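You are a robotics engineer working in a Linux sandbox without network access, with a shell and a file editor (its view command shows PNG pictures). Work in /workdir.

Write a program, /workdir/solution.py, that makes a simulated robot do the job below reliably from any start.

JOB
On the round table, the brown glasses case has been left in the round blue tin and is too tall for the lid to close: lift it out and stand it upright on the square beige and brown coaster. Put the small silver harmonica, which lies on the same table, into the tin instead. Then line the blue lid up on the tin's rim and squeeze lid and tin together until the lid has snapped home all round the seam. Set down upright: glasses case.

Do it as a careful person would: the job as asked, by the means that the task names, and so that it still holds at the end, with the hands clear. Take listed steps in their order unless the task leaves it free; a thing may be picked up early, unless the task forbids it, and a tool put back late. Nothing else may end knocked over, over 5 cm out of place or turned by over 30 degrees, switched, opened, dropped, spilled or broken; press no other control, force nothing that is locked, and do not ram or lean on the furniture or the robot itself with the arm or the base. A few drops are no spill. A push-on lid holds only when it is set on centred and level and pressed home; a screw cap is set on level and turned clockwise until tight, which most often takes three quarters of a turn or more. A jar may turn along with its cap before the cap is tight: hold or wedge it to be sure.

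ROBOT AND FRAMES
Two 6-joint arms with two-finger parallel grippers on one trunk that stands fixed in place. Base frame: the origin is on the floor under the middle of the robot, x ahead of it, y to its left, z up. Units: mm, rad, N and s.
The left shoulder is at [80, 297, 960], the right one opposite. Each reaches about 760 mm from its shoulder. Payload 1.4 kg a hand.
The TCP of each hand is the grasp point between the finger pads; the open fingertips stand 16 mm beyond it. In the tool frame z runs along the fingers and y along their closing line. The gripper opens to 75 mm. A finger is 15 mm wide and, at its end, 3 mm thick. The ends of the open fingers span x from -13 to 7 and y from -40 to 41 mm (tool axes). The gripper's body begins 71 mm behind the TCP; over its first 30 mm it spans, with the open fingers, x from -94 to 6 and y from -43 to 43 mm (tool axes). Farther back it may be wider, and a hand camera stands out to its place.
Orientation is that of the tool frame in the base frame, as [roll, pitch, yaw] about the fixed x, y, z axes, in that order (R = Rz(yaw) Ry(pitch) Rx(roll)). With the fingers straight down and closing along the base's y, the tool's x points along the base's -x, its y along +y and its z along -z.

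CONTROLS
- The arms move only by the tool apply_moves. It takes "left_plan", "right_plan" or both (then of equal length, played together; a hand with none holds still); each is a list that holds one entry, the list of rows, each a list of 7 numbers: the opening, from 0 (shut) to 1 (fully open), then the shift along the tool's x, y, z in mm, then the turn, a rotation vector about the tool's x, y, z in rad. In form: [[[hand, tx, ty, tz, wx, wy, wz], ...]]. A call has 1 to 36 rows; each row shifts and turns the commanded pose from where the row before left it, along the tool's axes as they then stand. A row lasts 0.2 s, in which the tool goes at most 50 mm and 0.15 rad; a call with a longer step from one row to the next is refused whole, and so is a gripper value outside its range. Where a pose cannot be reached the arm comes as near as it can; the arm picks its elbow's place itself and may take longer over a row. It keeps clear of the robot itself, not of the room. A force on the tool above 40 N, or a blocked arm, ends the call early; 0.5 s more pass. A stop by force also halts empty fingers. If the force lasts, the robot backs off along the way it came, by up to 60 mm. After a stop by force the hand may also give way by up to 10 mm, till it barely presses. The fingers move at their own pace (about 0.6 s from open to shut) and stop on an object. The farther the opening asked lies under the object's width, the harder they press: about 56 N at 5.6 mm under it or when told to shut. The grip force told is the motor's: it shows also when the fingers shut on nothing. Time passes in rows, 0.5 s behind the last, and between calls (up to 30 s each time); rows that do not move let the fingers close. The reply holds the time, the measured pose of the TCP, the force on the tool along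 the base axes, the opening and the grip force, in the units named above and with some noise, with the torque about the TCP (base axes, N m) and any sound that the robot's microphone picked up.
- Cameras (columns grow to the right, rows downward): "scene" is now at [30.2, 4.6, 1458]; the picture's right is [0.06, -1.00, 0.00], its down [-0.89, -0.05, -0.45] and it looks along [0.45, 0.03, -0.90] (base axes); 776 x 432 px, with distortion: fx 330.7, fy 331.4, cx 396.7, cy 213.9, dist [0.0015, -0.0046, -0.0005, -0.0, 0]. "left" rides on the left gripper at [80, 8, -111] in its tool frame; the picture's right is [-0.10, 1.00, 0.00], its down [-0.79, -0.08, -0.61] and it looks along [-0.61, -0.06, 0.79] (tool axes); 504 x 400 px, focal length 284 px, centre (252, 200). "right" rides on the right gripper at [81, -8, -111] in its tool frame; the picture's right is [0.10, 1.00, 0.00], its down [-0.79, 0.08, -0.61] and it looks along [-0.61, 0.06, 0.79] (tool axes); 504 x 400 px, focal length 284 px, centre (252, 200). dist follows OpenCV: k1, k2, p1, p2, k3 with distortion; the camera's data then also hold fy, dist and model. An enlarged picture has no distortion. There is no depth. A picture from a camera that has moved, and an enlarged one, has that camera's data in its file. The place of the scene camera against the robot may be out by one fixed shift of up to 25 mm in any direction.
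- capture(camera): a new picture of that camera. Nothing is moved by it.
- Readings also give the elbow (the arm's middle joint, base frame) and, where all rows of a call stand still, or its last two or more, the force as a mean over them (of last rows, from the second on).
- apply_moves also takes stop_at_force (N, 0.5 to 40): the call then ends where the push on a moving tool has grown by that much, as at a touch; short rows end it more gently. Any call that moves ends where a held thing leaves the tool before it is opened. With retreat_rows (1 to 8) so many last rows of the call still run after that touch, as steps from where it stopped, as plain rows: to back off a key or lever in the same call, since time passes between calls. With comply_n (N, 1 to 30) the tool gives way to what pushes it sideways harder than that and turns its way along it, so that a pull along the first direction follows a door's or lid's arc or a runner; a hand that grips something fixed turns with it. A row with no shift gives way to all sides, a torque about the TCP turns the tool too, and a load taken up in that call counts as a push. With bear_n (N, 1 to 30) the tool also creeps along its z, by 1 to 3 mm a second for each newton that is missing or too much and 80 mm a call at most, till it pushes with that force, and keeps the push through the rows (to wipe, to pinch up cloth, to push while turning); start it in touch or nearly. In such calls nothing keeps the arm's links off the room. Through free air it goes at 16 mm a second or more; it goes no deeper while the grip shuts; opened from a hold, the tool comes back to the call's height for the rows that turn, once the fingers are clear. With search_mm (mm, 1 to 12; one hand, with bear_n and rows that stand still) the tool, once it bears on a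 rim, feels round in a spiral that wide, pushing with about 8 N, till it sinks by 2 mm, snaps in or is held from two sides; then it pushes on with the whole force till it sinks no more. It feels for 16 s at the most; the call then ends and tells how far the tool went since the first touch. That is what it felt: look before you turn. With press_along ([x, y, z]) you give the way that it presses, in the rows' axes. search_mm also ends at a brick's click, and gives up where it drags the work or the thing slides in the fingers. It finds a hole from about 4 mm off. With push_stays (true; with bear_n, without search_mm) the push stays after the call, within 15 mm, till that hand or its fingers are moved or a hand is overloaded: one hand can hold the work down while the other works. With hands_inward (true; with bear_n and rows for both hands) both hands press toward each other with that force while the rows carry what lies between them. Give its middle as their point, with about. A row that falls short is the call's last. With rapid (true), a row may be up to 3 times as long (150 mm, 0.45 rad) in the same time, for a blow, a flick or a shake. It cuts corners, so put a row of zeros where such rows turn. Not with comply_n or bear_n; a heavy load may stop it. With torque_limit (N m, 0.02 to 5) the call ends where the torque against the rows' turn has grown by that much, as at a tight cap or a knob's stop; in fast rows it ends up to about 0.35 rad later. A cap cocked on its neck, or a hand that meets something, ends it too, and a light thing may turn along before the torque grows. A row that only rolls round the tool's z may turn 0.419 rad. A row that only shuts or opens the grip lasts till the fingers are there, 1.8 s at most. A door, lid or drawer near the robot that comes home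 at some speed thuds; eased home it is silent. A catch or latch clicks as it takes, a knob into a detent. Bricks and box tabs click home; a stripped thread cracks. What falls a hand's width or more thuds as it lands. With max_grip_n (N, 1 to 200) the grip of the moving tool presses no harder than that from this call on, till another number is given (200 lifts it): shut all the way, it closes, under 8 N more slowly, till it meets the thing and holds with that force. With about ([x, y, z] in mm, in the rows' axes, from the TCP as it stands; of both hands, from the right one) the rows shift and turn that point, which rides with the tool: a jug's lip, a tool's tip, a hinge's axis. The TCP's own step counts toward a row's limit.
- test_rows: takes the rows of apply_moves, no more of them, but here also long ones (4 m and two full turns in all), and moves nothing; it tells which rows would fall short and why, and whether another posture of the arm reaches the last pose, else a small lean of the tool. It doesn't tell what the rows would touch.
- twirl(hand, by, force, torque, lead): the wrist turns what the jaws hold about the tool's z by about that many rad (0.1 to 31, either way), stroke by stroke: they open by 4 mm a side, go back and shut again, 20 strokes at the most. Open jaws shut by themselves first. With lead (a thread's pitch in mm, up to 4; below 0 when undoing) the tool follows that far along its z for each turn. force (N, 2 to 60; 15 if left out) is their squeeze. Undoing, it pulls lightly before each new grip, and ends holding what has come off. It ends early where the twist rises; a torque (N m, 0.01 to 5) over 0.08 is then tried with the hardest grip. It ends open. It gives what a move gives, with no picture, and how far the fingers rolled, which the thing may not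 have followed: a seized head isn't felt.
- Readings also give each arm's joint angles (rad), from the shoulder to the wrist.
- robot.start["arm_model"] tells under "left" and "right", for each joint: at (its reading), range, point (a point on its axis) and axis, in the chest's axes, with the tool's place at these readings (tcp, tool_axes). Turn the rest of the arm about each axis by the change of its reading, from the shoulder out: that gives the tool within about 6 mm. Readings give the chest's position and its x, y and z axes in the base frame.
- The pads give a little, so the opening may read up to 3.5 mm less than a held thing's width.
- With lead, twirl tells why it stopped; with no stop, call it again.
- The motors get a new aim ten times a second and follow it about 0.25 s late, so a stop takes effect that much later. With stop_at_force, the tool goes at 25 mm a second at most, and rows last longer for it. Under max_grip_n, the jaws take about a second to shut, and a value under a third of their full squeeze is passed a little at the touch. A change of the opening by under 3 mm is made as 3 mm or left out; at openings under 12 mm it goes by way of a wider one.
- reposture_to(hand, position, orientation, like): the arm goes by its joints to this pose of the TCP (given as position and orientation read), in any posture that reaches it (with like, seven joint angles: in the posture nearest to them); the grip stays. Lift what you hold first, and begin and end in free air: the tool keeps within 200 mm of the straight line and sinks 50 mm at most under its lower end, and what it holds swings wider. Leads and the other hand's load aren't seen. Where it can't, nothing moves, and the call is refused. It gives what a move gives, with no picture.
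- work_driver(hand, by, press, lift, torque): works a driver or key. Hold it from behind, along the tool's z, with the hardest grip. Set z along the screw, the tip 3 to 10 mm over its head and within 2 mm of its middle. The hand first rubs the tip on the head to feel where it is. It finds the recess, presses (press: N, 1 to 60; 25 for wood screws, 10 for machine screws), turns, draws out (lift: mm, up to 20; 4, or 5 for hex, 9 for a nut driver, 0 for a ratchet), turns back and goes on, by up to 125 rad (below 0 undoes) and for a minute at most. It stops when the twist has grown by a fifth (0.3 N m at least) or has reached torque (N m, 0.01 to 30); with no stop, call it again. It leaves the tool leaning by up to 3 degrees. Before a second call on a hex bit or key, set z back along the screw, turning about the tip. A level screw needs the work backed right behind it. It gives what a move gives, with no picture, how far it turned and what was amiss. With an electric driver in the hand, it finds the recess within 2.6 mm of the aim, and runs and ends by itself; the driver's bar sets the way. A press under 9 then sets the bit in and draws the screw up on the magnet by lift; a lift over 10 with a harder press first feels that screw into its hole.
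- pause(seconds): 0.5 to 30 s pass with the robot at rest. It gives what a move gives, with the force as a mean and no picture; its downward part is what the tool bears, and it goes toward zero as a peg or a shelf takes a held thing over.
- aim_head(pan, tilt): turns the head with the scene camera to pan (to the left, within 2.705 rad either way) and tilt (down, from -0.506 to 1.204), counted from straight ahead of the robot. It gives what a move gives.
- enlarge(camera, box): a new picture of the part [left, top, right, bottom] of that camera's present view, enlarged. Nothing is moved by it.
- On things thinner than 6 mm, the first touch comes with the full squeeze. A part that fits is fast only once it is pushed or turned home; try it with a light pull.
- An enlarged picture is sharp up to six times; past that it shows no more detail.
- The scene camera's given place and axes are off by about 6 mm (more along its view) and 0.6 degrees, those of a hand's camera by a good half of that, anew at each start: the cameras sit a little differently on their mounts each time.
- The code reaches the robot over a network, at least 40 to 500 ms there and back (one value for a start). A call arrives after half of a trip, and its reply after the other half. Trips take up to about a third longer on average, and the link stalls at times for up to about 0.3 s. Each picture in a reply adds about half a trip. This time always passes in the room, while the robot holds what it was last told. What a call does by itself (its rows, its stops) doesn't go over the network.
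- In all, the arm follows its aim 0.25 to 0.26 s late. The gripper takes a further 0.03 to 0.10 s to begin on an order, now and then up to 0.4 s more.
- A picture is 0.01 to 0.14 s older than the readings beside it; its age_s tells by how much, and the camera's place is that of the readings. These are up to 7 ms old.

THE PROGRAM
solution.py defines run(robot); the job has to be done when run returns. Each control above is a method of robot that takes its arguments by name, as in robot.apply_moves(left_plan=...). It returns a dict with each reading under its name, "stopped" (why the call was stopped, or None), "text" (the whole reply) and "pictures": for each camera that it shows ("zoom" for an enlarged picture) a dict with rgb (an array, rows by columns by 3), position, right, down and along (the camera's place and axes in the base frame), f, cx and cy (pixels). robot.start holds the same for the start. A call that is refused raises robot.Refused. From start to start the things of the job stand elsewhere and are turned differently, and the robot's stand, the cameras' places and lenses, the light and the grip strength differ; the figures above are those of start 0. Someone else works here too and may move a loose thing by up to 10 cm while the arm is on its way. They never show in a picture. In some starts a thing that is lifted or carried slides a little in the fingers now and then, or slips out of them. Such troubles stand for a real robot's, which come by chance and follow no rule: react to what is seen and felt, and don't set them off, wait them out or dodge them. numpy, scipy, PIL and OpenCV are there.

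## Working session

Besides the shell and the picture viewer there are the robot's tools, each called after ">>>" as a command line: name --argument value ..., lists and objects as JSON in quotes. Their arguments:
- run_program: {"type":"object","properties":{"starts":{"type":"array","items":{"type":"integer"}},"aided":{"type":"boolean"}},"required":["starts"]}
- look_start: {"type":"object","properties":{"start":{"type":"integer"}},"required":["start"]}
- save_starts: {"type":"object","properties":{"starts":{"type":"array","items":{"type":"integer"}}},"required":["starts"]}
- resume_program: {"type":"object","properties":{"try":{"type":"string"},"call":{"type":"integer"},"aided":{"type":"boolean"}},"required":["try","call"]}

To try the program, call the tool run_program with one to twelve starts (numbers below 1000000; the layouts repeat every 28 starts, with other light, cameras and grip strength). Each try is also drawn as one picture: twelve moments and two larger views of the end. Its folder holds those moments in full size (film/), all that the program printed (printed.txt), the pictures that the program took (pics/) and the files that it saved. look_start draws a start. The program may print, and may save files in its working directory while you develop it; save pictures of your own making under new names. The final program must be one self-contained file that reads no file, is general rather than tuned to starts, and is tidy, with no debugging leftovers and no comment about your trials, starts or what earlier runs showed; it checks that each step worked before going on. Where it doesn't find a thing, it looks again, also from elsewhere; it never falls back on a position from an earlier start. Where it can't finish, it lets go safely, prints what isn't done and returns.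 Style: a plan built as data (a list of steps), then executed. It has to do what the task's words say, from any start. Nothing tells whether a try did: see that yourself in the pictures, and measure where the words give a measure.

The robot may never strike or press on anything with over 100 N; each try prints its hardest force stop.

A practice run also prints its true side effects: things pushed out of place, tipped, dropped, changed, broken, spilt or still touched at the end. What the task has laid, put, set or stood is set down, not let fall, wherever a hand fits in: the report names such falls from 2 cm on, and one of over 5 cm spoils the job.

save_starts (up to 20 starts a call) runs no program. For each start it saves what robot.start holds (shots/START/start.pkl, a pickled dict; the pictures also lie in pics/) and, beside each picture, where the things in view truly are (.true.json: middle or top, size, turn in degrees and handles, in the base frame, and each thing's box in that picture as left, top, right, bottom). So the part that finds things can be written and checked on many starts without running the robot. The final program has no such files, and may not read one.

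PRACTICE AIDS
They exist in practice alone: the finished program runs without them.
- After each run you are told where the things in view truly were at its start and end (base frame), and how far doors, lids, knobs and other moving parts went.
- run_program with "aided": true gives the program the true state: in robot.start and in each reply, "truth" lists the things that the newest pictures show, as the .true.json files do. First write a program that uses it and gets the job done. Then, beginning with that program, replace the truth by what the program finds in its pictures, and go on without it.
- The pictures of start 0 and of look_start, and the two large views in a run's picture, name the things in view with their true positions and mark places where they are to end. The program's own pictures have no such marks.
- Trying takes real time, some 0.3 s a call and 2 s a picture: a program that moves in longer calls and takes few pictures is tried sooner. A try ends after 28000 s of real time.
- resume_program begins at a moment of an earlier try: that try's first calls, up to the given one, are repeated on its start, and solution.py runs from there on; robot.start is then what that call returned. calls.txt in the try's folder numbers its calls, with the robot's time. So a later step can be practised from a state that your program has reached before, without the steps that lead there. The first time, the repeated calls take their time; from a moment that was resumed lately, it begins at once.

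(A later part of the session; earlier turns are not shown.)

View /workdir/pics/m0.png

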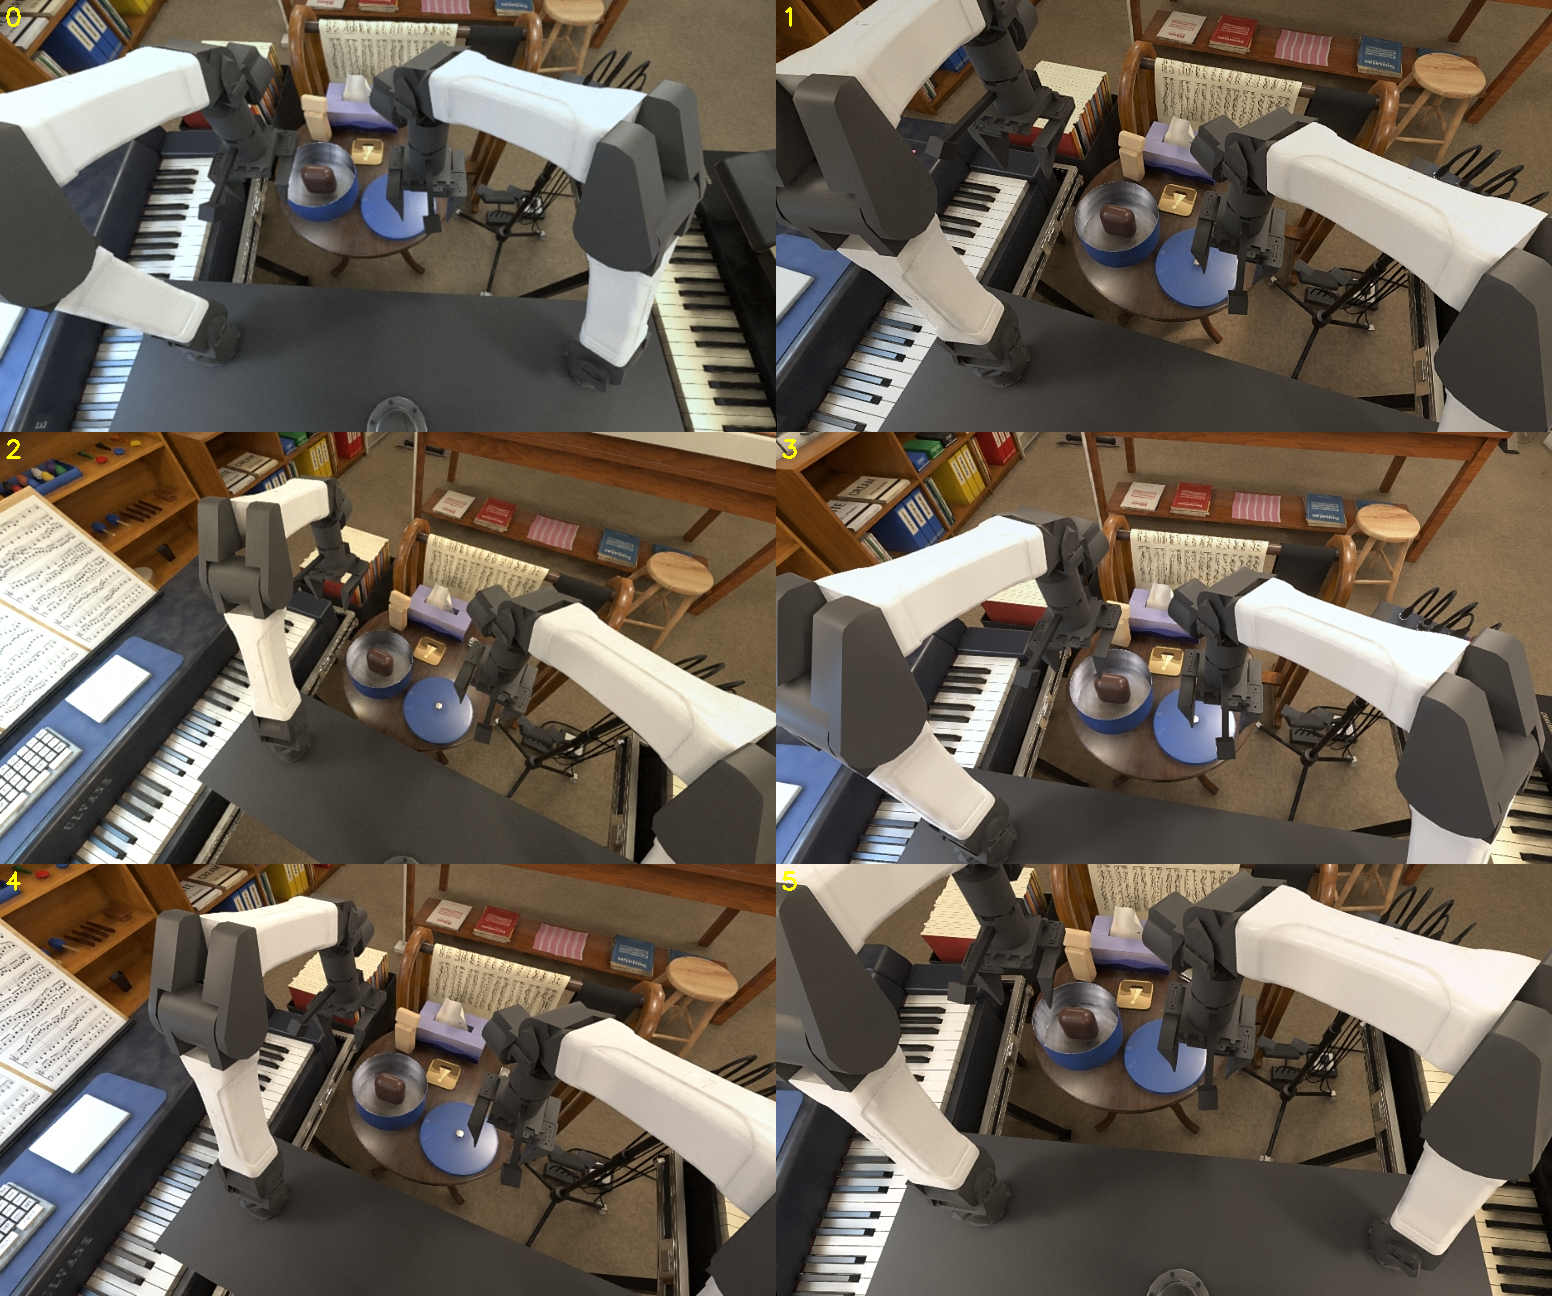

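```bash
cd /workdir && cat > solution.py <<'E'
import numpy as np, pickle, os
from scipy.spatial.transform import Rotation as Rot
def pose(r,h): return np.array(r[h+'_position']), Rot.from_euler('xyz',r[h+'_orientation']).as_matrix()
def rows(p0,R0,p1,R1,g,step=40,turn=0.12):
    w=Rot.from_matrix(R0.T@R1).as_rotvec()
    n=int(max(1,np.ceil(np.linalg.norm(p1-p0)/step),np.ceil(np.linalg.norm(w)/turn)))
    out=[];R=R0
    for i in range(n):
        out.append([g,*(R.T@(p1-p0)/n),*(w/n)]); R=R@Rot.from_rotvec(w/n).as_matrix()
    return [[float(x) for x in o] for o in out]
D=np.diag([-1.,1,-1])
def run(robot):
    print(os.getcwd(), os.listdir('.'), [a for a in dir(robot) if not a.startswith('_')])
    r=robot.start
    print(r.keys())
    p,R=pose(r,'right')
    r=robot.apply_moves(right_plan=[rows(p,R,np.array([270,-280,960.]),D,1)])
    print(r['text'], r.keys(), r['pictures'].keys())
    for i in range(3):
        r=robot.apply_moves(right_plan=[[[1,0,0,0,0,0,0]]*2])
        print(r['right_position'],r['right_orientation'],r['time_s'])
    p,R=pose(r,'left')
    r=robot.apply_moves(left_plan=[rows(p,R,np.array([250,420,1020.]),D,1)])
    print(r['text'])
    r=robot.aim_head(pan=0.25,tilt=1.05)
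    print(r['text'],r['pictures'].keys())
    r=robot.capture(camera='scene')
    print(r['text'])
    r=robot.enlarge(camera='scene',box=[270,110,510,300])
    print(r['text'],{k:(v if k!='rgb' else v.shape) for k,v in r['pictures']['zoom'].items()})
    r=robot.enlarge(camera='scene',box=[310,170,420,270])
    print(r['text'],{k:(v if k!='rgb' else v.shape) for k,v in r['pictures']['zoom'].items()})
    p,R=pose(r,'left') if 'left_position' in r else (None,None)
    r=robot.test_rows(left_plan=[rows(p,R,np.array([600,120,720.]),D,1)])
    print(r)
E
```

```text
(no output)
```

>>> run_program --starts '[3]' --aided true

```text
start 3: the program crashed; ended at 9 s after 9 calls; force stops 0; side effects: none; picture: runs/003_start3/film.png
truly, at the start (base frame, mm): glasses case middle [430.0, 230.0, 709.0], turned 90.0 degrees; coaster middle [565.0, 120.0, 662.0], turned 90.0 degrees; harmonica middle [573.0, -48.0, 670.0], turned -151.0 degrees; biscuit tin top [430.0, 230.0, 664.0], turned 90.0 degrees; biscuit tin middle [430.0, 230.0, 702.0], turned 90.0 degrees; lid middle [390.0, 20.0, 677.0], turned 90.0 degrees; controller piano seventh d key middle [290.0, 519.0, 758.0], slid to -0.0 (shut 0.0, open 10.0); controller piano seventh e key middle [315.0, 521.0, 758.0], slid to -0.0 (shut 0.0, open 10.0); controller piano seventh f key middle [335.0, 521.0, 758.0], slid to -0.0 (shut 0.0, open 10.0); controller piano seventh c key middle [264.0, 517.0, 758.0], slid to -0.0 (shut 0.0, open 10.0); controller piano sixth b key middle [245.0, 514.0, 758.0], slid to -0.0 (shut 0.0, open 10.0); controller piano seventh g key middle [360.0, 524.0, 758.0], slid to -0.0 (shut 0.0, open 10.0); controller piano sixth a key middle [220.0, 512.0, 758.0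], slid to -0.0 (shut 0.0, open 10.0); controller piano seventh a key middle [385.0, 526.0, 758.0], slid to -0.0 (shut 0.0, open 10.0); controller piano sixth g key middle [195.0, 509.0, 758.0], slid to -0.0 (shut 0.0, open 10.0); controller piano seventh b key middle [410.0, 528.0, 758.0], slid to -0.0 (shut 0.0, open 10.0)
truly, at the end (base frame, mm): glasses case middle [430.0, 230.0, 709.0], turned 90.0 degrees; coaster middle [565.0, 120.0, 662.0], turned 90.0 degrees; harmonica middle [573.0, -48.0, 670.0], turned -151.0 degrees; biscuit tin middle [430.0, 230.0, 702.0], turned 90.0 degrees; controller piano sixth b key middle [245.0, 514.0, 758.0], slid to -0.0 (shut 0.0, open 10.0); controller piano sixth a key middle [220.0, 512.0, 758.0], slid to -0.0 (shut 0.0, open 10.0); controller piano seventh c key middle [264.0, 517.0, 758.0], slid to -0.0 (shut 0.0, open 10.0); controller piano sixth a sharp key middle [231.0, 548.0, 770.0], slid to -0.0 (shut 0.0, open 10.0); controller piano sixth g key middle [195.0, 509.0, 758.0], slid to -0.0 (shut 0.0, open 10.0); mixer main knob middle [521.0, -383.0, 896.0], turned to 162.0 degrees (shut 0.0, open 270.0); controller piano sixth g sharp key middle [205.0, 545.0, 770.0], slid to -0.0 (shut 0.0, open 10.0); controller piano seventh d key middle [290.0, 519.0, 758.0], slid to -0.0 (shut 0.0, open 10.0); controller piano seventh c sharp key middle [273.0, 551.0, 770.0], slid to -0.0 (shut 0.0, open 10.0); controller piano sixth f key middle [170.0, 507.0, 758.0], slid to -0.0 (shut 0.0, open 10.0); controller piano sixth f sharp key middle [178.0, 543.0, 770.0], slid to -0.0 (shut 0.0, open 10.0); controller piano seventh d sharp key middle [301.0, 554.0, 770.0], slid to -0.0 (shut 0.0, open 10.0)
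truly, parts that move: controller piano seventh d key slides from 0 (shut) to 10 (open) mm: -0 at the start, -0 to -0 on the way, -0 at the end; controller piano seventh e key slides from 0 (shut) to 10 (open) mm: -0 at the start, -0 to -0 on the way, -0 at the end; controller piano seventh f key slides from 0 (shut) to 10 (open) mm: -0 at the start, -0 to -0 on the way, -0 at the end; controller piano seventh c key slides from 0 (shut) to 10 (open) mm: -0 at the start, -0 to -0 on the way, -0 at the end; controller piano sixth b key slides from 0 (shut) to 10 (open) mm: -0 at the start, -0 to -0 on the way, -0 at the end; controller piano seventh g key slides from 0 (shut) to 10 (open) mm: -0 at the start, -0 to -0 on the way, -0 at the end; controller piano sixth a key slides from 0 (shut) to 10 (open) mm: -0 at the start, -0 to -0 on the way, -0 at the end; controller piano seventh a key slides from 0 (shut) to 10 (open) mm: -0 at the start, -0 to -0 on the way, -0 at the end
0.473]
left_elbow: [71.8, 306.1, 1224.1]
right_position: [270.9, -280.3, 959.6]
right_orientation: [-3.136, 0.003, -3.141]
right_contact_force: [2.3, 0.7, 0.8]
right_moment: [-0.05, 0.02, -0.02]
right_finger_gap: 75.0
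right_grasp_force: 0.1
right_joint angles: [0.08, -0.061, 0.0, 1.965, 1.234, 1.576, 0.082]
right_elbow: [63.9, -300.0, 1223.1]
left joints allow a turn about the tool's z of: [1.571, -2.793]
chest position: [0.0, -0.1, 960.0]
chest axes: [[1.0, 0.0, 0.0], [0.0, 1.0, 0.0], [0.0, 0.0, 1.0]]
head pan, tilt: [0.152, 0.937]
time_s: 8.4
left_position: [248.5, 420.4, 1018.1]
left_orientation: [3.136, -0.007, 3.14]
left_contact_force: [-0.8, -1.6, -1.8]
left_moment: [0.13, 0.0, 0.03]
left_finger_gap: 75.0
left_grasp_force: 0.0
left_joint angles: [-0.473, -0.026, 0.0, 1.703, 1.47, 1.58, -0.473]
left_elbow: [71.0, 306.0, 1224.0]
right_position: [270.9, -280.4, 959.6]
right_orientation: [-3.136, 0.003, -3.141]
right_contact_force: [2.6, 0.5, 1.5]
right_moment: [-0.05, 0.0, -0.04]
right_finger_gap: 75.0
right_grasp_force: 0.1
right_joint angles: [0.08, -0.061, 0.0, 1.965, 1.234, 1.576, 0.082]
right_elbow: [63.9, -300.0, 1223.1]
chest position: [0.0, -0.1, 960.0]
chest axes: [[1.0, 0.0, 0.0], [0.0, 1.0, 0.0], [0.0, 0.0, 1.0]]
head pan, tilt: [0.25, 1.051] dict_keys([])
taken
2.30 times; it has an f, cx and cy of its own {'position': array([  33.2,   20.3, 1462.5]), 'right': array([ 0.2476, -0.9689,  0.    ]), 'down': array([-0.8408, -0.2149, -0.4969]), 'along': array([ 0.4815,  0.1231, -0.8678]), 'f': 803.3, 'cx': 403.4, 'cy': 238.2, 'age_s': 0.12, 'rgb': (436, 776, 3)}
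4.37 times; it has an f, cx and cy of its own {'position': array([  33.2,   20.3, 1462.5]), 'right': array([ 0.2476, -0.9689,  0.    ]), 'down': array([-0.8408, -0.2149, -0.4969]), 'along': array([ 0.4815,  0.1231, -0.8678]), 'f': 1526.5, 'cx': 526.5, 'cy': 191.3, 'age_s': 0.088, 'rgb': (436, 776, 3)}
Traceback (most recent call last):
  File "solution.py", line 34, in run
    r=robot.test_rows(left_plan=[rows(p,R,np.array([600,120,720.]),D,1)])
                                 ~~~~^^^^^^^^^^^^^^^^^^^^^^^^^^^^^^^^^^
  File "solution.py", line 5, in rows
    w=Rot.from_matrix(R0.T@R1).as_rotvec()
                      ^^^^
AttributeError: 'NoneType' object has no attribute 'T'
```

```bash
cd /workdir && ls -R runs/003_start3 | head -60; cat runs/003_start3/calls.txt; head -c 2600 runs/003_start3/printed.txt
```

```text
runs/003_start3:
calls.txt
film
film.png
pics
printed.txt
solution.py

runs/003_start3/film:
00_0s.png
01_0s.png
02_5s.png
03_5s.png
04_5s.png
05_5s.png
06_9s.png
07_9s.png
08_9s.png
09_9s.png
10_9s.png
11_9s.png

runs/003_start3/pics:
000_left.json
000_left.png
000_right.json
000_right.png
000_scene.json
000_scene.png
008_scene.json
008_scene.png
009_zoom.json
009_zoom.png
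010_zoom.json
010_zoom.png
1 2.0 s apply_moves
2 3.1 s apply_moves
3 4.2 s apply_moves
4 5.3 s apply_moves
5 7.2 s apply_moves
6 8.4 s aim_head
7 8.7 s capture
8 8.9 s enlarge
9 9.2 s enlarge
/workdir/runs/003_start3 ['.link', 'solution.py', 'printed.txt', 'pics'] ['Refused', 'start']
dict_keys(['stopped', 'text', 'time_s', 'left_position', 'left_orientation', 'left_contact_force', 'left_moment', 'left_finger_gap', 'left_grasp_force', 'left_joint angles', 'left_elbow', 'right_position', 'right_orientation', 'right_contact_force', 'right_moment', 'right_finger_gap', 'right_grasp_force', 'right_joint angles', 'right_elbow', 'chest position', 'chest axes', 'head pan, tilt', 'truth', 'pictures', 'arm_model'])
time_s: 2.0
left_position: [322.9, 229.2, 968.7]
left_orientation: [3.133, 0.002, -3.138]
left_contact_force: [0.6, 0.0, 0.4]
left_moment: [-0.03, 0.03, 0.01]
left_finger_gap: 75.0
left_grasp_force: 0.0
left_joint angles: [0.23, 0.162, 0.0, 1.693, 1.285, 1.58, 0.234]
left_elbow: [121.0, 285.9, 1221.0]
right_position: [271.2, -280.1, 960.0]
right_orientation: [-3.138, 0.005, -3.141]
right_contact_force: [4.0, 2.1, 0.8]
right_moment: [-0.06, -0.08, -0.08]
right_finger_gap: 75.0
right_grasp_force: 0.0
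right_joint angles: [0.082, -0.061, 0.0, 1.963, 1.236, 1.576, 0.082]
right_elbow: [64.0, -300.0, 1223.1]
right joints allow a turn about the tool's z of: [2.094, -2.269]
chest position: [0.0, -0.1, 960.0]
chest axes: [[1.0, 0.0, 0.0], [0.0, 1.0, 0.0], [0.0, 0.0, 1.0]]
head pan, tilt: [0.152, 0.937] dict_keys(['stopped', 'text', 'time_s', 'left_position', 'left_orientation', 'left_contact_force', 'left_moment', 'left_finger_gap', 'left_grasp_force', 'left_joint angles', 'left_elbow', 'right_position', 'right_orientation', 'right_contact_force', 'right_moment', 'right_finger_gap', 'right_grasp_force', 'right_joint angles', 'right_elbow', "right joints allow a turn about the tool's z of", 'chest position', 'chest axes', 'head pan, tilt', 'truth', 'pictures']) dict_keys([])
[271.1, -280.3, 959.7] [-3.136, 0.003, -3.141] 3.1
[271.1, -280.4, 959.7] [-3.136, 0.003, -3.141] 4.2
[271.0, -280.4, 959.7] [-3.136, 0.003, -3.141] 5.3
time_s: 7.2
left_position: [248.4, 420.4, 1018.1]
left_orientation: [3.136, -0.009, -3.141]
left_contact_force: [-1.6, -2.2, -2.8]
left_moment: [0.08, -0.04, 0.09]
left_finger_gap: 75.0
left_grasp_force: 0.0
left_joint angles: [-0.473, -0.026, 0.0, 1.703, 1.471, 1.58, -0.473]
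left_elbow: [71.8, 306.1, 1224.1]
right_position: [270.9, -280.3, 959.6]
right_orientation: [-3.136, 0.003, -3.141]
right_contact_force: [2.3, 0.7, 0.8]
right_moment: [-0.05, 0.02, -0.02]
right_finger_gap: 75.0
right_grasp_force: 0.1
right_joint angles: [0.08, -0.061, 0.0, 1.965, 1.234, 1.576, 0.082]
right_elbow: [63.9, -300.0, 1223.1]
left joints allow a turn
```

View /workdir/runs/003_start3/pics/009_zoom.png

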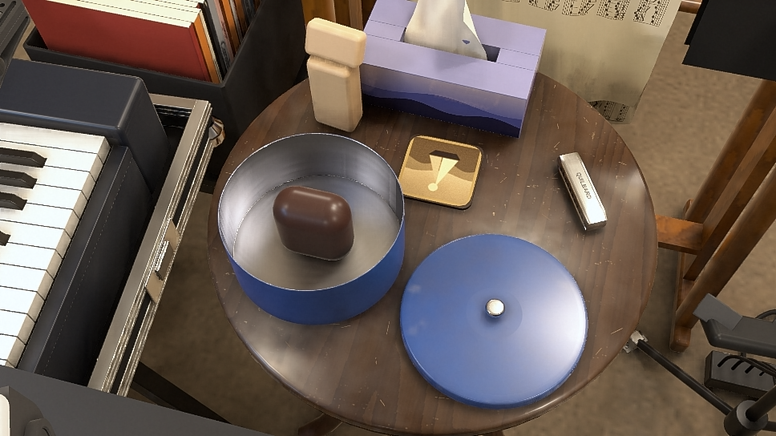

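View /workdir/runs/003_start3/pics/010_zoom.png

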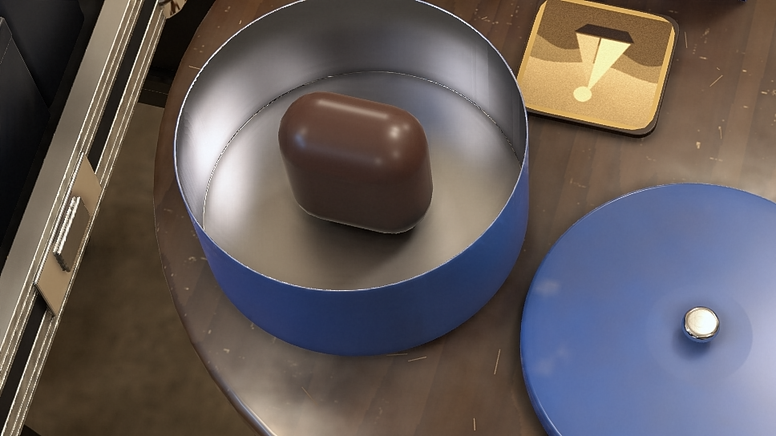

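View /workdir/runs/003_start3/film.png

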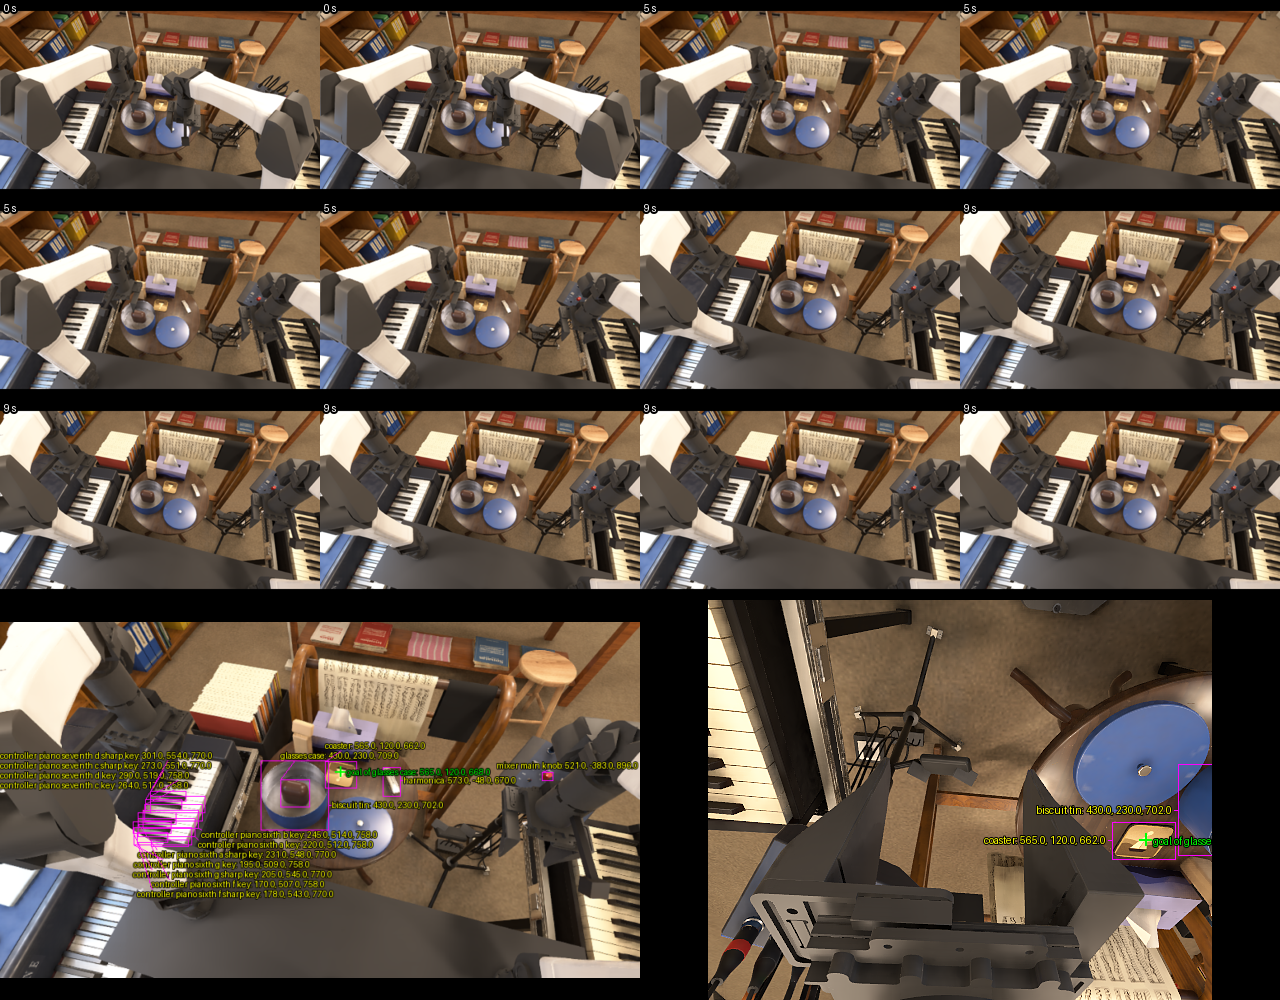

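```bash
mkdir -p /workdir/dev && cd /workdir/dev && cat > kin0.py <<'E'
import numpy as np,pickle,json
from scipy.spatial.transform import Rotation as Rot
class Arm:
    def __init__(s,start,h):
        m=start['arm_model'][h]; k=[i for i,r in enumerate(m['range']) if r[1]>r[0]]
        s.k=k; c=np.array(start['chest position']); A=np.array(start['chest axes']).T
        s.at=np.array(m['at'])[k]; s.lim=np.array(m['range'])[k]
        s.pt=np.array(m['point'])[k]@A.T+c; s.ax=np.array(m['axis'])[k]@A.T; s.ax/=np.linalg.norm(s.ax,axis=1)[:,None]
        s.p0=A@np.array(m['tcp'])+c; s.R0=Rot.from_matrix(A@np.array(m['tool_axes']).T).as_matrix()
    def fk(s,q):
        R=np.eye(3);t=np.zeros(3);P=[];A=[]
        for i in range(6):
            P.append(R@s.pt[i]+t);A.append(R@s.ax[i])
            a=s.ax[i];d=q[i]-s.at[i]
            K=np.array([[0,-a[2],a[1]],[a[2],0,-a[0]],[-a[1],a[0],0]]);Q=np.eye(3)+np.sin(d)*K+(1-np.cos(d))*K@K
            t=t+R@(s.pt[i]-Q@s.pt[i]);R=R@Q
        return R@s.p0+t,R@s.R0,np.array(P),np.array(A)
    def ik(s,p,R,q,m=0.05):
        q=q.copy()
        for it in range(60):
            p1,R1,P,A=s.fk(q)
            e=np.r_[p-p1,200*Rot.from_matrix(R@R1.T).as_rotvec()]
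            if np.abs(e).max()<0.05: break
            J=np.vstack([np.cross(A,p1-P).T,200*A.T])
            d=np.linalg.solve(J.T@J+25*np.eye(6),J.T@e); d*=min(1,0.4/np.abs(d).max())
            q=np.clip(q+d,s.lim[:,0]+m,s.lim[:,1]-m)
        return q,np.abs(e).max()
def truth(s):
    T={}
    for c in ('scene','left','right'):
        for t in json.load(open(f'/workdir/shots/{s}/pics/000_{c}.true.json'))['things']:
            if 'centre' in t: T[t['name']]=t
    return T
def start(s): return pickle.load(open(f'/workdir/shots/{s}/start.pkl','rb'))
D=np.diag([-1.,1,-1])
def orient(yaw,tilt,roll=0):
    # yaw: direction the fingers lean to; tilt about closing axis; roll about the lean direction
    return Rot.from_euler('z',yaw).as_matrix()@Rot.from_euler('x',roll).as_matrix()@Rot.from_euler('y',-tilt).as_matrix()@D
E
cat > r1.py <<'E'
from kin0 import *
a=Arm(start(0),'left')
np.set_printoptions(precision=2,suppress=True)
for q in ([0,0,np.pi/2,0,np.pi/2,0],[0,1,0.3,0,np.pi/2,0]):
    p,R,P,A=a.fk(np.array(q,float));print(p,R,P,A)
print(a.fk(np.array([-0.473, -0.026, 1.703, 1.471, 1.58, -0.473]))[0])
for s in range(28):
    T=truth(s);h=T['harmonica'];p=np.array(h['centre'])
    out=[]
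    for roll in (0,10,20):
        best=None
        for tilt in range(0,65,5):
          for flip in (0,180):
           for sg in (1,-1):
            for rs in ((1,-1) if roll else (1,)):
              R=orient(np.radians(h['yaw']+flip),np.radians(sg*tilt),np.radians(rs*roll))
              yw=(h['yaw']+flip+30+180)%360-180
              q,e=a.ik(p,R,np.array([0.5,1.2,1.0,0.5,1.57,np.clip(np.radians(yw),-2,2)]))
              if e<0.1 and best is None: best=(sg*tilt,round(yw),q)
          if best: break
        out.append(best and best[:2])
    print(s,h['centre'],h['yaw'],round(np.hypot(p[0]-60,p[1]-300)),out)
E
python3 r1.py
```

```text
[ 565.    300.29 1239.9 ] [[-0. -0.  1.]
 [ 0.  1.  0.]
 [-1.  0. -0.]] [[  59.68  300.02  919.  ]
 [  79.72  299.97  959.9 ]
 [  79.7   299.98 1223.9 ]
 [ 324.67  300.09 1283.91]
 [ 398.75  300.17 1323.37]
 [ 433.97  300.19 1283.92]] [[ 0.  0. -1.]
 [-0.  1.  0.]
 [-0.  1. -0.]
 [-0.  1.  0.]
 [ 0.  0.  1.]
 [-1. -0.  0.]]
[ 765.19  300.38 1247.79] [[ 0.27 -0.    0.96]
 [ 0.    1.    0.  ]
 [-0.96  0.    0.27]] [[  59.68  300.02  919.  ]
 [  79.72  299.97  959.9 ]
 [ 301.86  300.07 1102.56]
 [ 521.85  300.18 1225.91]
 [ 582.67  300.25 1283.75]
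 [ 627.16  300.28 1255.16]] [[ 0.    0.   -1.  ]
 [-0.    1.    0.  ]
 [-0.    1.   -0.  ]
 [-0.    1.   -0.  ]
 [-0.27 -0.    0.96]
 [-0.96 -0.   -0.27]]
[ 247.77  420.67 1017.63]
0 [627.0, -46.0, 670.0] -169.0 664 [None, (50, 41), (40, 41)]
1 [561.0, 68.0, 670.0] 32.0 552 [(20, 62), (5, 62), (0, 62)]
2 [595.0, 17.0, 670.0] 73.0 605 [None, None, (0, 103)]
3 [573.0, -48.0, 670.0] -151.0 620 [None, (45, 59), (0, -121)]
4 [596.0, -44.0, 670.0] -2.0 637 [(45, 28), (35, 28), (30, 28)]
5 [677.0, 17.0, 670.0] 60.0 679 [None, None, None]
6 [571.0, 3.0, 670.0] -95.0 591 [(55, -65), (-5, 115), (0, 115)]
7 [595.0, -17.0, 670.0] 178.0 622 [(40, 28), (30, 28), (25, 28)]
8 [651.0, -31.0, 670.0] -152.0 677 [None, None, None]
9 [534.0, -59.0, 670.0] 75.0 595 [None, (-10, 105), (0, 105)]
10 [549.0, -35.0, 670.0] -70.0 593 [(30, -40), (25, -40), (15, -40)]
11 [588.0, -6.0, 670.0] 157.0 610 [(30, 7), (30, 7), (30, 7)]
12 [590.0, -28.0, 670.0] -86.0 623 [(55, -56), (35, -56), (25, -56)]
13 [609.0, -67.0, 670.0] -9.0 660 [(50, 21), (45, 21), (40, 21)]
14 [535.0, -25.0, 670.0] 69.0 576 [None, (0, 99), (0, 99)]
15 [580.0, -68.0, 670.0] 76.0 637 [None, None, (35, -74)]
16 [618.0, -40.0, 670.0] -8.0 653 [(45, 22), (40, 22), (40, 22)]
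17 [550.0, 12.0, 670.0] 165.0 568 [(20, 15), (20, 15), (15, 15)]
18 [534.0, -65.0, 670.0] -72.0 598 [(30, -42), (25, -42), (20, -42)]
19 [566.0, 60.0, 670.0] -52.0 560 [(20, -22), (15, -22), (10, -22)]
20 [630.0, -30.0, 670.0] -1.0 659 [(50, 29), (45, 29), (40, 29)]
21 [578.0, 7.0, 670.0] 102.0 595 [(35, -48), (25, -48), (15, -48)]
22 [592.0, -33.0, 670.0] -112.0 628 [None, None, None]
23 [566.0, 77.0, 670.0] -158.0 553 [(20, 52), (10, 52), (0, 52)]
24 [563.0, 19.0, 670.0] 164.0 576 [(25, 14), (20, 14), (20, 14)]
25 [508.0, 13.0, 670.0] 89.0 532 [(-10, 119), (0, -61), (0, -61)]
26 [659.0, 15.0, 670.0] 22.0 663 [None, (55, 52), (40, 52)]
27 [601.0, -44.0, 670.0] 130.0 641 [(40, -20), (40, -20), (35, -20)]
```

```bash
cd /workdir/dev && cat > xlib.py <<'E'
import numpy as np, pickle
from scipy.spatial.transform import Rotation as Rot
np.set_printoptions(precision=2,suppress=True,linewidth=160)
D=np.diag([-1.,1,-1])
def orient(yaw,tilt=0,roll=0):
    yaw,tilt,roll=np.radians([yaw,tilt,roll])
    return Rot.from_euler('z',yaw).as_matrix()@Rot.from_euler('x',roll).as_matrix()@Rot.from_euler('y',-tilt).as_matrix()@D
def rows(p0,R0,p1,R1,g,step=40,turn=0.12):
    w=Rot.from_matrix(R0.T@R1).as_rotvec()
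    n=int(max(1,np.ceil(np.linalg.norm(p1-p0)/step),np.ceil(np.linalg.norm(w)/turn)))
    out=[];R=R0
    for i in range(n):
        out.append([g,*(R.T@(p1-p0)/n),*(w/n)]); R=R@Rot.from_rotvec(w/n).as_matrix()
    return [[float(x) for x in o] for o in out]
class X:
    def __init__(s,robot):
        s.robot=robot;s.r=robot.start;s.log=[];s.g={'left':1,'right':1};s.T={}
        s.note(robot.start)
    def note(s,r):
        for t in r.get('truth',[]) or []:
            if isinstance(t,dict) and 'centre' in t and 'key' not in t['name']: s.T[t['name']]=t
    def pose(s,h): return np.array(s.r[h+'_position']), Rot.from_euler('xyz',s.r[h+'_orientation']).as_matrix()
    def go(s,h,p,R=None,g=None,step=40,n=1,say=True,**kw):
        if g is not None: s.g[h]=g
        for i in range(n):
            p0,R0=s.pose(h)
            if R is None: R=R0
            s.r=s.robot.apply_moves(**{h+'_plan':[rows(p0,R0,np.array(p,float),R,s.g[h],step)]},**kw)
            s.note(s.r)
            p1,R1=s.pose(h)
            if say: print(h,'t',s.r['time_s'],'to',np.array(p),'err',p1-p,np.degrees(Rot.from_matrix(R1@R.T).as_rotvec()),'F',s.r[h+'_contact_force'],'gap',s.r[h+'_finger_gap'],s.r[h+'_grasp_force'],s.r['stopped'] or '',s.sound())
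    def sound(s):
        return [l for l in s.r['text'].split('\n') if not l.startswith(('time_s','left','right','chest','head'))] or ''
    def pic(s,cam,box=None,tag=''):
        r=s.robot.capture(camera=cam) if box is None else s.robot.enlarge(camera=cam,box=[int(b) for b in box])
        s.note(r)
        p=r['pictures'][cam if box is None else 'zoom']
        s.log.append(dict(tag=tag,cam=cam,box=box,pic=p,r={k:v for k,v in s.r.items() if k not in('pictures','text')},T=dict(s.T)))
        return p
    def zoom(s,cam,base,P,half,tag=''):
        v=np.array(P)-base['position'];z=v@base['along'];u=base['cx']+base['f']*(v@base['right'])/z;w=base['cy']+base['f']*(v@base['down'])/z
        h=half*base['f']/z
        return s.pic(cam,[u-h,w-h,u+h,w+h],tag)
    def save(s): pickle.dump(s.log,open('log.pkl','wb'))
E
cat > e1.py <<'E'
def run(robot):
    x=X(robot)
    print(type(robot.start['truth']), str(robot.start['truth'])[:200])
    x.go('right',[250,-280,980],D)
    x.go('left',[250,420,1020],D)
    x.r=robot.aim_head(pan=0.25,tilt=1.05)
    sc=x.pic('scene',tag='scene')
    T={k:np.array(v['centre']) for k,v in x.T.items()}
    x.zoom('scene',sc,[520,110,670],230,'table')
    x.zoom('scene',sc,T['lid'],110,'lid')
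    x.zoom('scene',sc,T['biscuit tin'],120,'tin')
    x.zoom('scene',sc,T['harmonica'],90,'harm')
    for yaw in (0,90,-90):
        x.go('left',[330,130,1000],orient(yaw))
        x.zoom('scene',sc,[330,130,1050],140,'grip%d'%yaw)
        x.pic('right',tag='r')
        if yaw==90: x.go('left',[330,130,1000],orient(0))
    x.go('left',[330,130,1000],orient(0))
    tin=T['biscuit tin'];lid=T['lid']
    for p,R in (([tin[0],tin[1],900],orient(0)),([tin[0],tin[1],820],orient(0)),([tin[0],tin[1],820],orient(-90)),([tin[0],tin[1],820],orient(-90,25)),([lid[0],lid[1],850],orient(-40)),([lid[0],lid[1],750],orient(-40)),([500,20,820],orient(-30,25)),([570,-40,770],orient(-30,30))):
        x.go('left',p,R,n=3)
        x.pic('left',tag='L')
    x.pic('scene',tag='scene')
    x.go('left',[400,100,900],orient(-30,10),g=0)
    x.pic('left',tag='shut')
    x.save()
E
cat xlib.py e1.py > ../solution.py
```

```text
(no output)
```

>>> run_program --starts '[3]' --aided true

```text
start 3: the program ran to its end; ended at 58 s after 54 calls; force stops 0; side effects: none; picture: runs/004_start3/film.png
truly, at the start (base frame, mm): glasses case middle [430.0, 230.0, 709.0], turned 90.0 degrees; coaster middle [565.0, 120.0, 662.0], turned 90.0 degrees; harmonica middle [573.0, -48.0, 670.0], turned -151.0 degrees; biscuit tin top [430.0, 230.0, 664.0], turned 90.0 degrees; biscuit tin middle [430.0, 230.0, 702.0], turned 90.0 degrees; lid middle [390.0, 20.0, 677.0], turned 90.0 degrees; controller piano seventh d key middle [290.0, 519.0, 758.0], slid to -0.0 (shut 0.0, open 10.0); controller piano seventh e key middle [315.0, 521.0, 758.0], slid to -0.0 (shut 0.0, open 10.0); controller piano seventh f key middle [335.0, 521.0, 758.0], slid to -0.0 (shut 0.0,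 open 10.0); controller piano seventh c key middle [264.0, 517.0, 758.0], slid to -0.0 (shut 0.0, open 10.0); controller piano sixth b key middle [245.0, 514.0, 758.0], slid to -0.0 (shut 0.0, open 10.0); controller piano seventh g key middle [360.0, 524.0, 758.0], slid to -0.0 (shut 0.0, open 10.0); controller piano sixth a key middle [220.0, 512.0, 758.0], slid to -0.0 (shut 0.0, open 10.0); controller piano seventh a key middle [385.0, 526.0, 758.0], slid to -0.0 (shut 0.0, open 10.0); controller piano sixth g key middle [195.0, 509.0, 758.0], slid to -0.0 (shut 0.0, open 10.0); controller piano seventh b key middle [410.0, 528.0, 758.0], slid to -0.0 (shut 0.0, open 10.0)
truly, at the end (base frame, mm): glasses case middle [430.0, 230.0, 709.0], turned 90.0 degrees; coaster middle [565.0, 120.0, 662.0], turned 90.0 degrees; harmonica middle [573.0, -48.0, 670.0], turned -151.0 degrees; biscuit tin middle [430.0, 230.0, 702.0], turned 90.0 degrees; lid middle [390.0, 20.0, 677.0], turned 90.0 degrees; mixer power switch middle [505.0, -346.0, 888.0], turned to 46.0 degrees (shut 0.0, open 46.0); mixer keys level knob middle [498.0, -423.0, 896.0], turned to 162.0 degrees (shut 0.0, open 270.0); mixer main knob middle [521.0, -383.0, 896.0], turned to 162.0 degrees (shut 0.0, open 270.0); mixer mute button middle [551.0, -359.0, 896.0], slid to -0.0 (shut 0.0, open 3.0); stand magnifier middle [620.0, 260.0, 733.0], turned 82.0 degrees; mixer spare plug middle [520.0, -456.0, 945.0], turned 60.0 degrees; mixer mic plug middle [505.0, -482.0, 945.0], turned 60.0 degrees; mixer keys plug middle [538.0, -430.0, 938.0], turned 60.0 degrees; mixer synth plug middle [549.0, -411.0, 938.0], turned 60.0 degrees; mixer out plug middle [574.0, -382.0, 941.0], turned 60.0 degrees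; tissue middle [705.0, 147.0, 740.0], its own corners [[687.0, 90.0, 687.0], [702.0, 196.0, 684.0], [756.0, 189.0, 773.0], [677.0, 124.0, 799.0]], 32% lying open
truly, parts that move: controller piano seventh d key slides from 0 (shut) to 10 (open) mm: -0 at the start, -0 to -0 on the way, -0 at the end; controller piano seventh e key slides from 0 (shut) to 10 (open) mm: -0 at the start, -0 to -0 on the way, -0 at the end; controller piano seventh f key slides from 0 (shut) to 10 (open) mm: -0 at the start, -0 to -0 on the way, -0 at the end; controller piano seventh c key slides from 0 (shut) to 10 (open) mm: -0 at the start, -0 to -0 on the way, -0 at the end; controller piano sixth b key slides from 0 (shut) to 10 (open) mm: -0 at the start, -0 to -0 on the way, -0 at the end; controller piano seventh g key slides from 0 (shut) to 10 (open) mm: -0 at the start, -0 to -0 on the way, -0 at the end; controller piano sixth a key slides from 0 (shut) to 10 (open) mm: -0 at the start, -0 to -0 on the way, -0 at the end; controller piano seventh a key slides from 0 (shut) to 10 (open) mm: -0 at the start, -0 to -0 on the way, -0 at the end
1.8 1.  0.4] [ 0.21 -0.4  -0.03] F [-8.2, 1.8, -1.1] gap 75.0 0.0  
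left t 27.6 to [430. 230. 900.] err [ 2.7 -0.5  0.4] [-0.21 -0.29 -0.03] F [-2.1, 0.5, 0.4] gap 75.0 0.1  
left t 29.1 to [430. 230. 820.] err [2.8 0.1 3.7] [-0.21 -0.29  0.09] F [0.6, 0.0, 1.7] gap 75.0 0.0  
left t 30.0 to [430. 230. 820.] err [0.  0.1 0. ] [-0.09 -0.    0.09] F [0.6, 0.1, 2.0] gap 75.0 0.1  
left t 30.9 to [430. 230. 820.] err [-0.2 -0.3  0. ] [-0.09 -0.    0.03] F [-0.6, 0.4, 2.2] gap 75.0 0.1  
left t 34.6 to [430. 230. 820.] err [ -3.8  -0.9 -10.3] [0.28 1.41 0.7 ] F [4.8, -0.8, -1.2] gap 75.0 0.1  
left t 35.5 to [430. 230. 820.] err [ 0.1 -1.   0. ] [-0.11 -0.03 -0.22] F [2.6, -0.4, -1.5] gap 75.0 0.0  
left t 36.4 to [430. 230. 820.] err [ 0.4 -0.3 -0.1] [-0.11 -0.03 -0.22] F [2.4, -0.4, -0.9] gap 75.0 0.1  
left t 38.1 to [430. 230. 820.] err [-1.   0.2  1.7] [0.71 0.19 0.04] F [6.5, -0.8, -1.3] gap 75.0 0.0  
left t 39.0 to [430. 230. 820.] err [-0.2  0.1  1.5] [ 0.02 -0.03  0.14] F [2.3, 0.6, -0.7] gap 75.0 0.1  
left t 39.9 to [430. 230. 820.] err [ 1.1 -0.2  1.7] [-0.38 -0.44 -0.41] F [1.5, -0.5, 1.0] gap 75.0 0.0  
left t 42.8 to [390.  20. 850.] err [ 0.  -0.8  4.6] [-0.84 -0.49 -0.2 ] F [-0.5, 1.3, 1.1] gap 75.0 0.1  
left t 43.7 to [390.  20. 850.] err [ 0.  -0.4 -1.7] [-0.01  0.31  0.03] F [-4.3, 3.2, 0.7] gap 75.0 0.1  
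left t 44.6 to [390.  20. 850.] err [ 1.   0.3 -2.2] [ 0.23 -0.04 -0.03] F [-4.7, 3.3, 0.0] gap 75.0 0.0  
left t 46.1 to [390.  20. 750.] err [-0.5 -1.3  4.3] [-0.17 -0.53 -0.03] F [1.5, -1.5, 2.9] gap 75.0 0.1  
left t 47.0 to [390.  20. 750.] err [-0.6  1.4 -2.4] [0.25 0.16 0.2 ] F [3.6, -4.1, -0.3] gap 75.0 0.1  
left t 47.8 to [390.  20. 750.] err [-0.9  1.6 -2. ] [0.33 0.25 0.2 ] F [-4.1, 2.5, 1.0] gap 75.0 0.0  
left t 49.6 to [500  20 820] err [ -1.    0.7 -10. ] [ 0.33  1.15 -0.65] F [-2.1, 1.2, -0.4] gap 75.0 0.1  
left t 50.5 to [500  20 820] err [ 1.3 -0.2  1.5] [-0.18 -0.14  0.19] F [7.4, -4.7, -0.7] gap 75.0 0.1  
left t 51.4 to [500  20 820] err [0.2 0.  0.2] [-0.06  0.06  0.13] F [4.6, -1.7, -0.6] gap 75.0 0.1  
left t 52.9 to [570 -40 770] err [2.  2.7 5.2] [-0.03 -0.41  0.22] F [8.0, -5.8, -2.7] gap 75.0 0.0  
left t 53.8 to [570 -40 770] err [ 2.4 -0.9  6.7] [-0.35 -0.55  0.1 ] F [-8.5, 6.6, 1.6] gap 75.0 0.0  
left t 54.7 to [570 -40 770] err [ 0.5 -0.1 -1.1] [-0.17 -0.26  0.1 ] F [1.9, -1.6, -1.0] gap 75.0 0.2  
left t 57.4 to [400 100 900] err [-1.1 -5.7 -2.7] [ 0.43  0.12 -0.35] F [-0.9, -0.6, -1.6] gap 0.0 46.1
```

```bash
cd /workdir/dev && cat > show.py <<'E'
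import pickle,sys,cv2,numpy as np
def tile(ims,cols,name,scale=1):
    h=max(i.shape[0] for i in ims);w=max(i.shape[1] for i in ims)
    M=np.zeros((h*((len(ims)+cols-1)//cols),w*cols,3),np.uint8)
    for k,i in enumerate(ims): M[k//cols*h:k//cols*h+i.shape[0],k%cols*w:k%cols*w+i.shape[1]]=i
    if scale!=1: M=cv2.resize(M,None,fx=scale,fy=scale,interpolation=cv2.INTER_AREA)
    cv2.imwrite('/workdir/pics/'+name+'.png',M[:,:,::-1])
if __name__=='__main__':
    L=pickle.load(open(f'/workdir/runs/{sys.argv[1]}/log.pkl','rb'))
    if len(sys.argv)==2:
        for i,l in enumerate(L): print(i,l['tag'],l['cam'],l['pic']['rgb'].shape,l['pic']['f'])
    else: tile([L[int(i)]['pic']['rgb'] for i in sys.argv[3:]],int(sys.argv[2]),'v')
E
python3 show.py 004_start3; python3 show.py 004_start3 2 5 7 9 2; cp ../pics/v.png ../pics/v1.png;  python3 show.py 004_start3 3 11 12 13 14 15 16 17 18 20; head -12 ../runs/004_start3/printed.txt
```

```text
0 scene scene (432, 776, 3) 349.1
1 table scene (436, 776, 3) 887.3
2 lid scene (436, 776, 3) 1695.5
3 tin scene (436, 776, 3) 1605.9
4 harm scene (436, 776, 3) 2310.0
5 grip0 scene (436, 776, 3) 803.3
6 r right (400, 504, 3) 284.0
7 grip90 scene (436, 776, 3) 803.3
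8 r right (400, 504, 3) 284.0
9 grip-90 scene (436, 776, 3) 803.3
10 r right (400, 504, 3) 284.0
11 L left (400, 504, 3) 284.0
12 L left (400, 504, 3) 284.0
13 L left (400, 504, 3) 284.0
14 L left (400, 504, 3) 284.0
15 L left (400, 504, 3) 284.0
16 L left (400, 504, 3) 284.0
17 L left (400, 504, 3) 284.0
18 L left (400, 504, 3) 284.0
19 scene scene (432, 776, 3) 349.1
20 shut left (400, 504, 3) 284.0
<class 'list'> [{'name': 'glasses case', 'centre': [430.0, 230.0, 709.0], 'size': [76.0, 44.0, 90.0], 'yaw': 90.0, 'tilt': 0, 'foot_top_z': [664.0, 754.0]}, {'name': 'coaster', 'centre': [565.0, 120.0, 662.0], 'size
right t 2.0 to [ 250 -280  980] err [ 1.6 -0.3 -0.3] [-0.21 -0.17 -0.09] F [3.3, 2.3, 1.0] gap 75.0 0.0  
left t 3.9 to [ 250  420 1020] err [-0.1 -0.3 -3. ] [0.49 0.4  0.02] F [-3.0, -2.9, -2.9] gap 75.0 0.0  
left t 8.7 to [ 330  130 1000] err [0.6 0.5 9. ] [-0.89 -0.4   0.09] F [-7.2, 5.0, -4.2] gap 75.0 0.1  
left t 12.7 to [ 330  130 1000] err [ 1.4  0.3 -3.8] [ 0.52  0.43 -0.18] F [4.1, -0.8, 2.1] gap 75.0 0.0  
left t 16.7 to [ 330  130 1000] err [-2.7  0.7  2.1] [-0.09 -0.8   0.72] F [-1.0, 0.7, -0.3] gap 75.0 0.1  
left t 20.1 to [ 330  130 1000] err [ 1.6 -0.7 -2.8] [ 0.4   0.72 -0.21] F [7.1, -4.3, 3.5] gap 75.0 0.2  
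left t 24.1 to [ 330  130 1000] err [-2.1 -2.8 -0.4] [-0.2   0.12 -1.01] F [5.7, -4.6, 3.5] gap 75.0 0.0  
left t 25.8 to [430. 230. 900.] err [-3.7  3.3  4.8] [ 0.21 -0.29  0.21] F [-6.0, -0.1, -1.0] gap 75.0 0.0  
left t 26.7 to [430. 230. 900.] err [1.8 1.  0.4] [ 0.21 -0.4  -0.03] F [-8.2, 1.8, -1.1] gap 75.0 0.0  
left t 27.6 to [430. 230. 900.] err [ 2.7 -0.5  0.4] [-0.21 -0.29 -0.03] F [-2.1, 0.5, 0.4] gap 75.0 0.1  
left t 29.1 to [430. 230. 820.] err [2.8 0.1 3.7] [-0.21 -0.29  0.09] F [0.6, 0.0, 1.7] gap 75.0 0.0  
```

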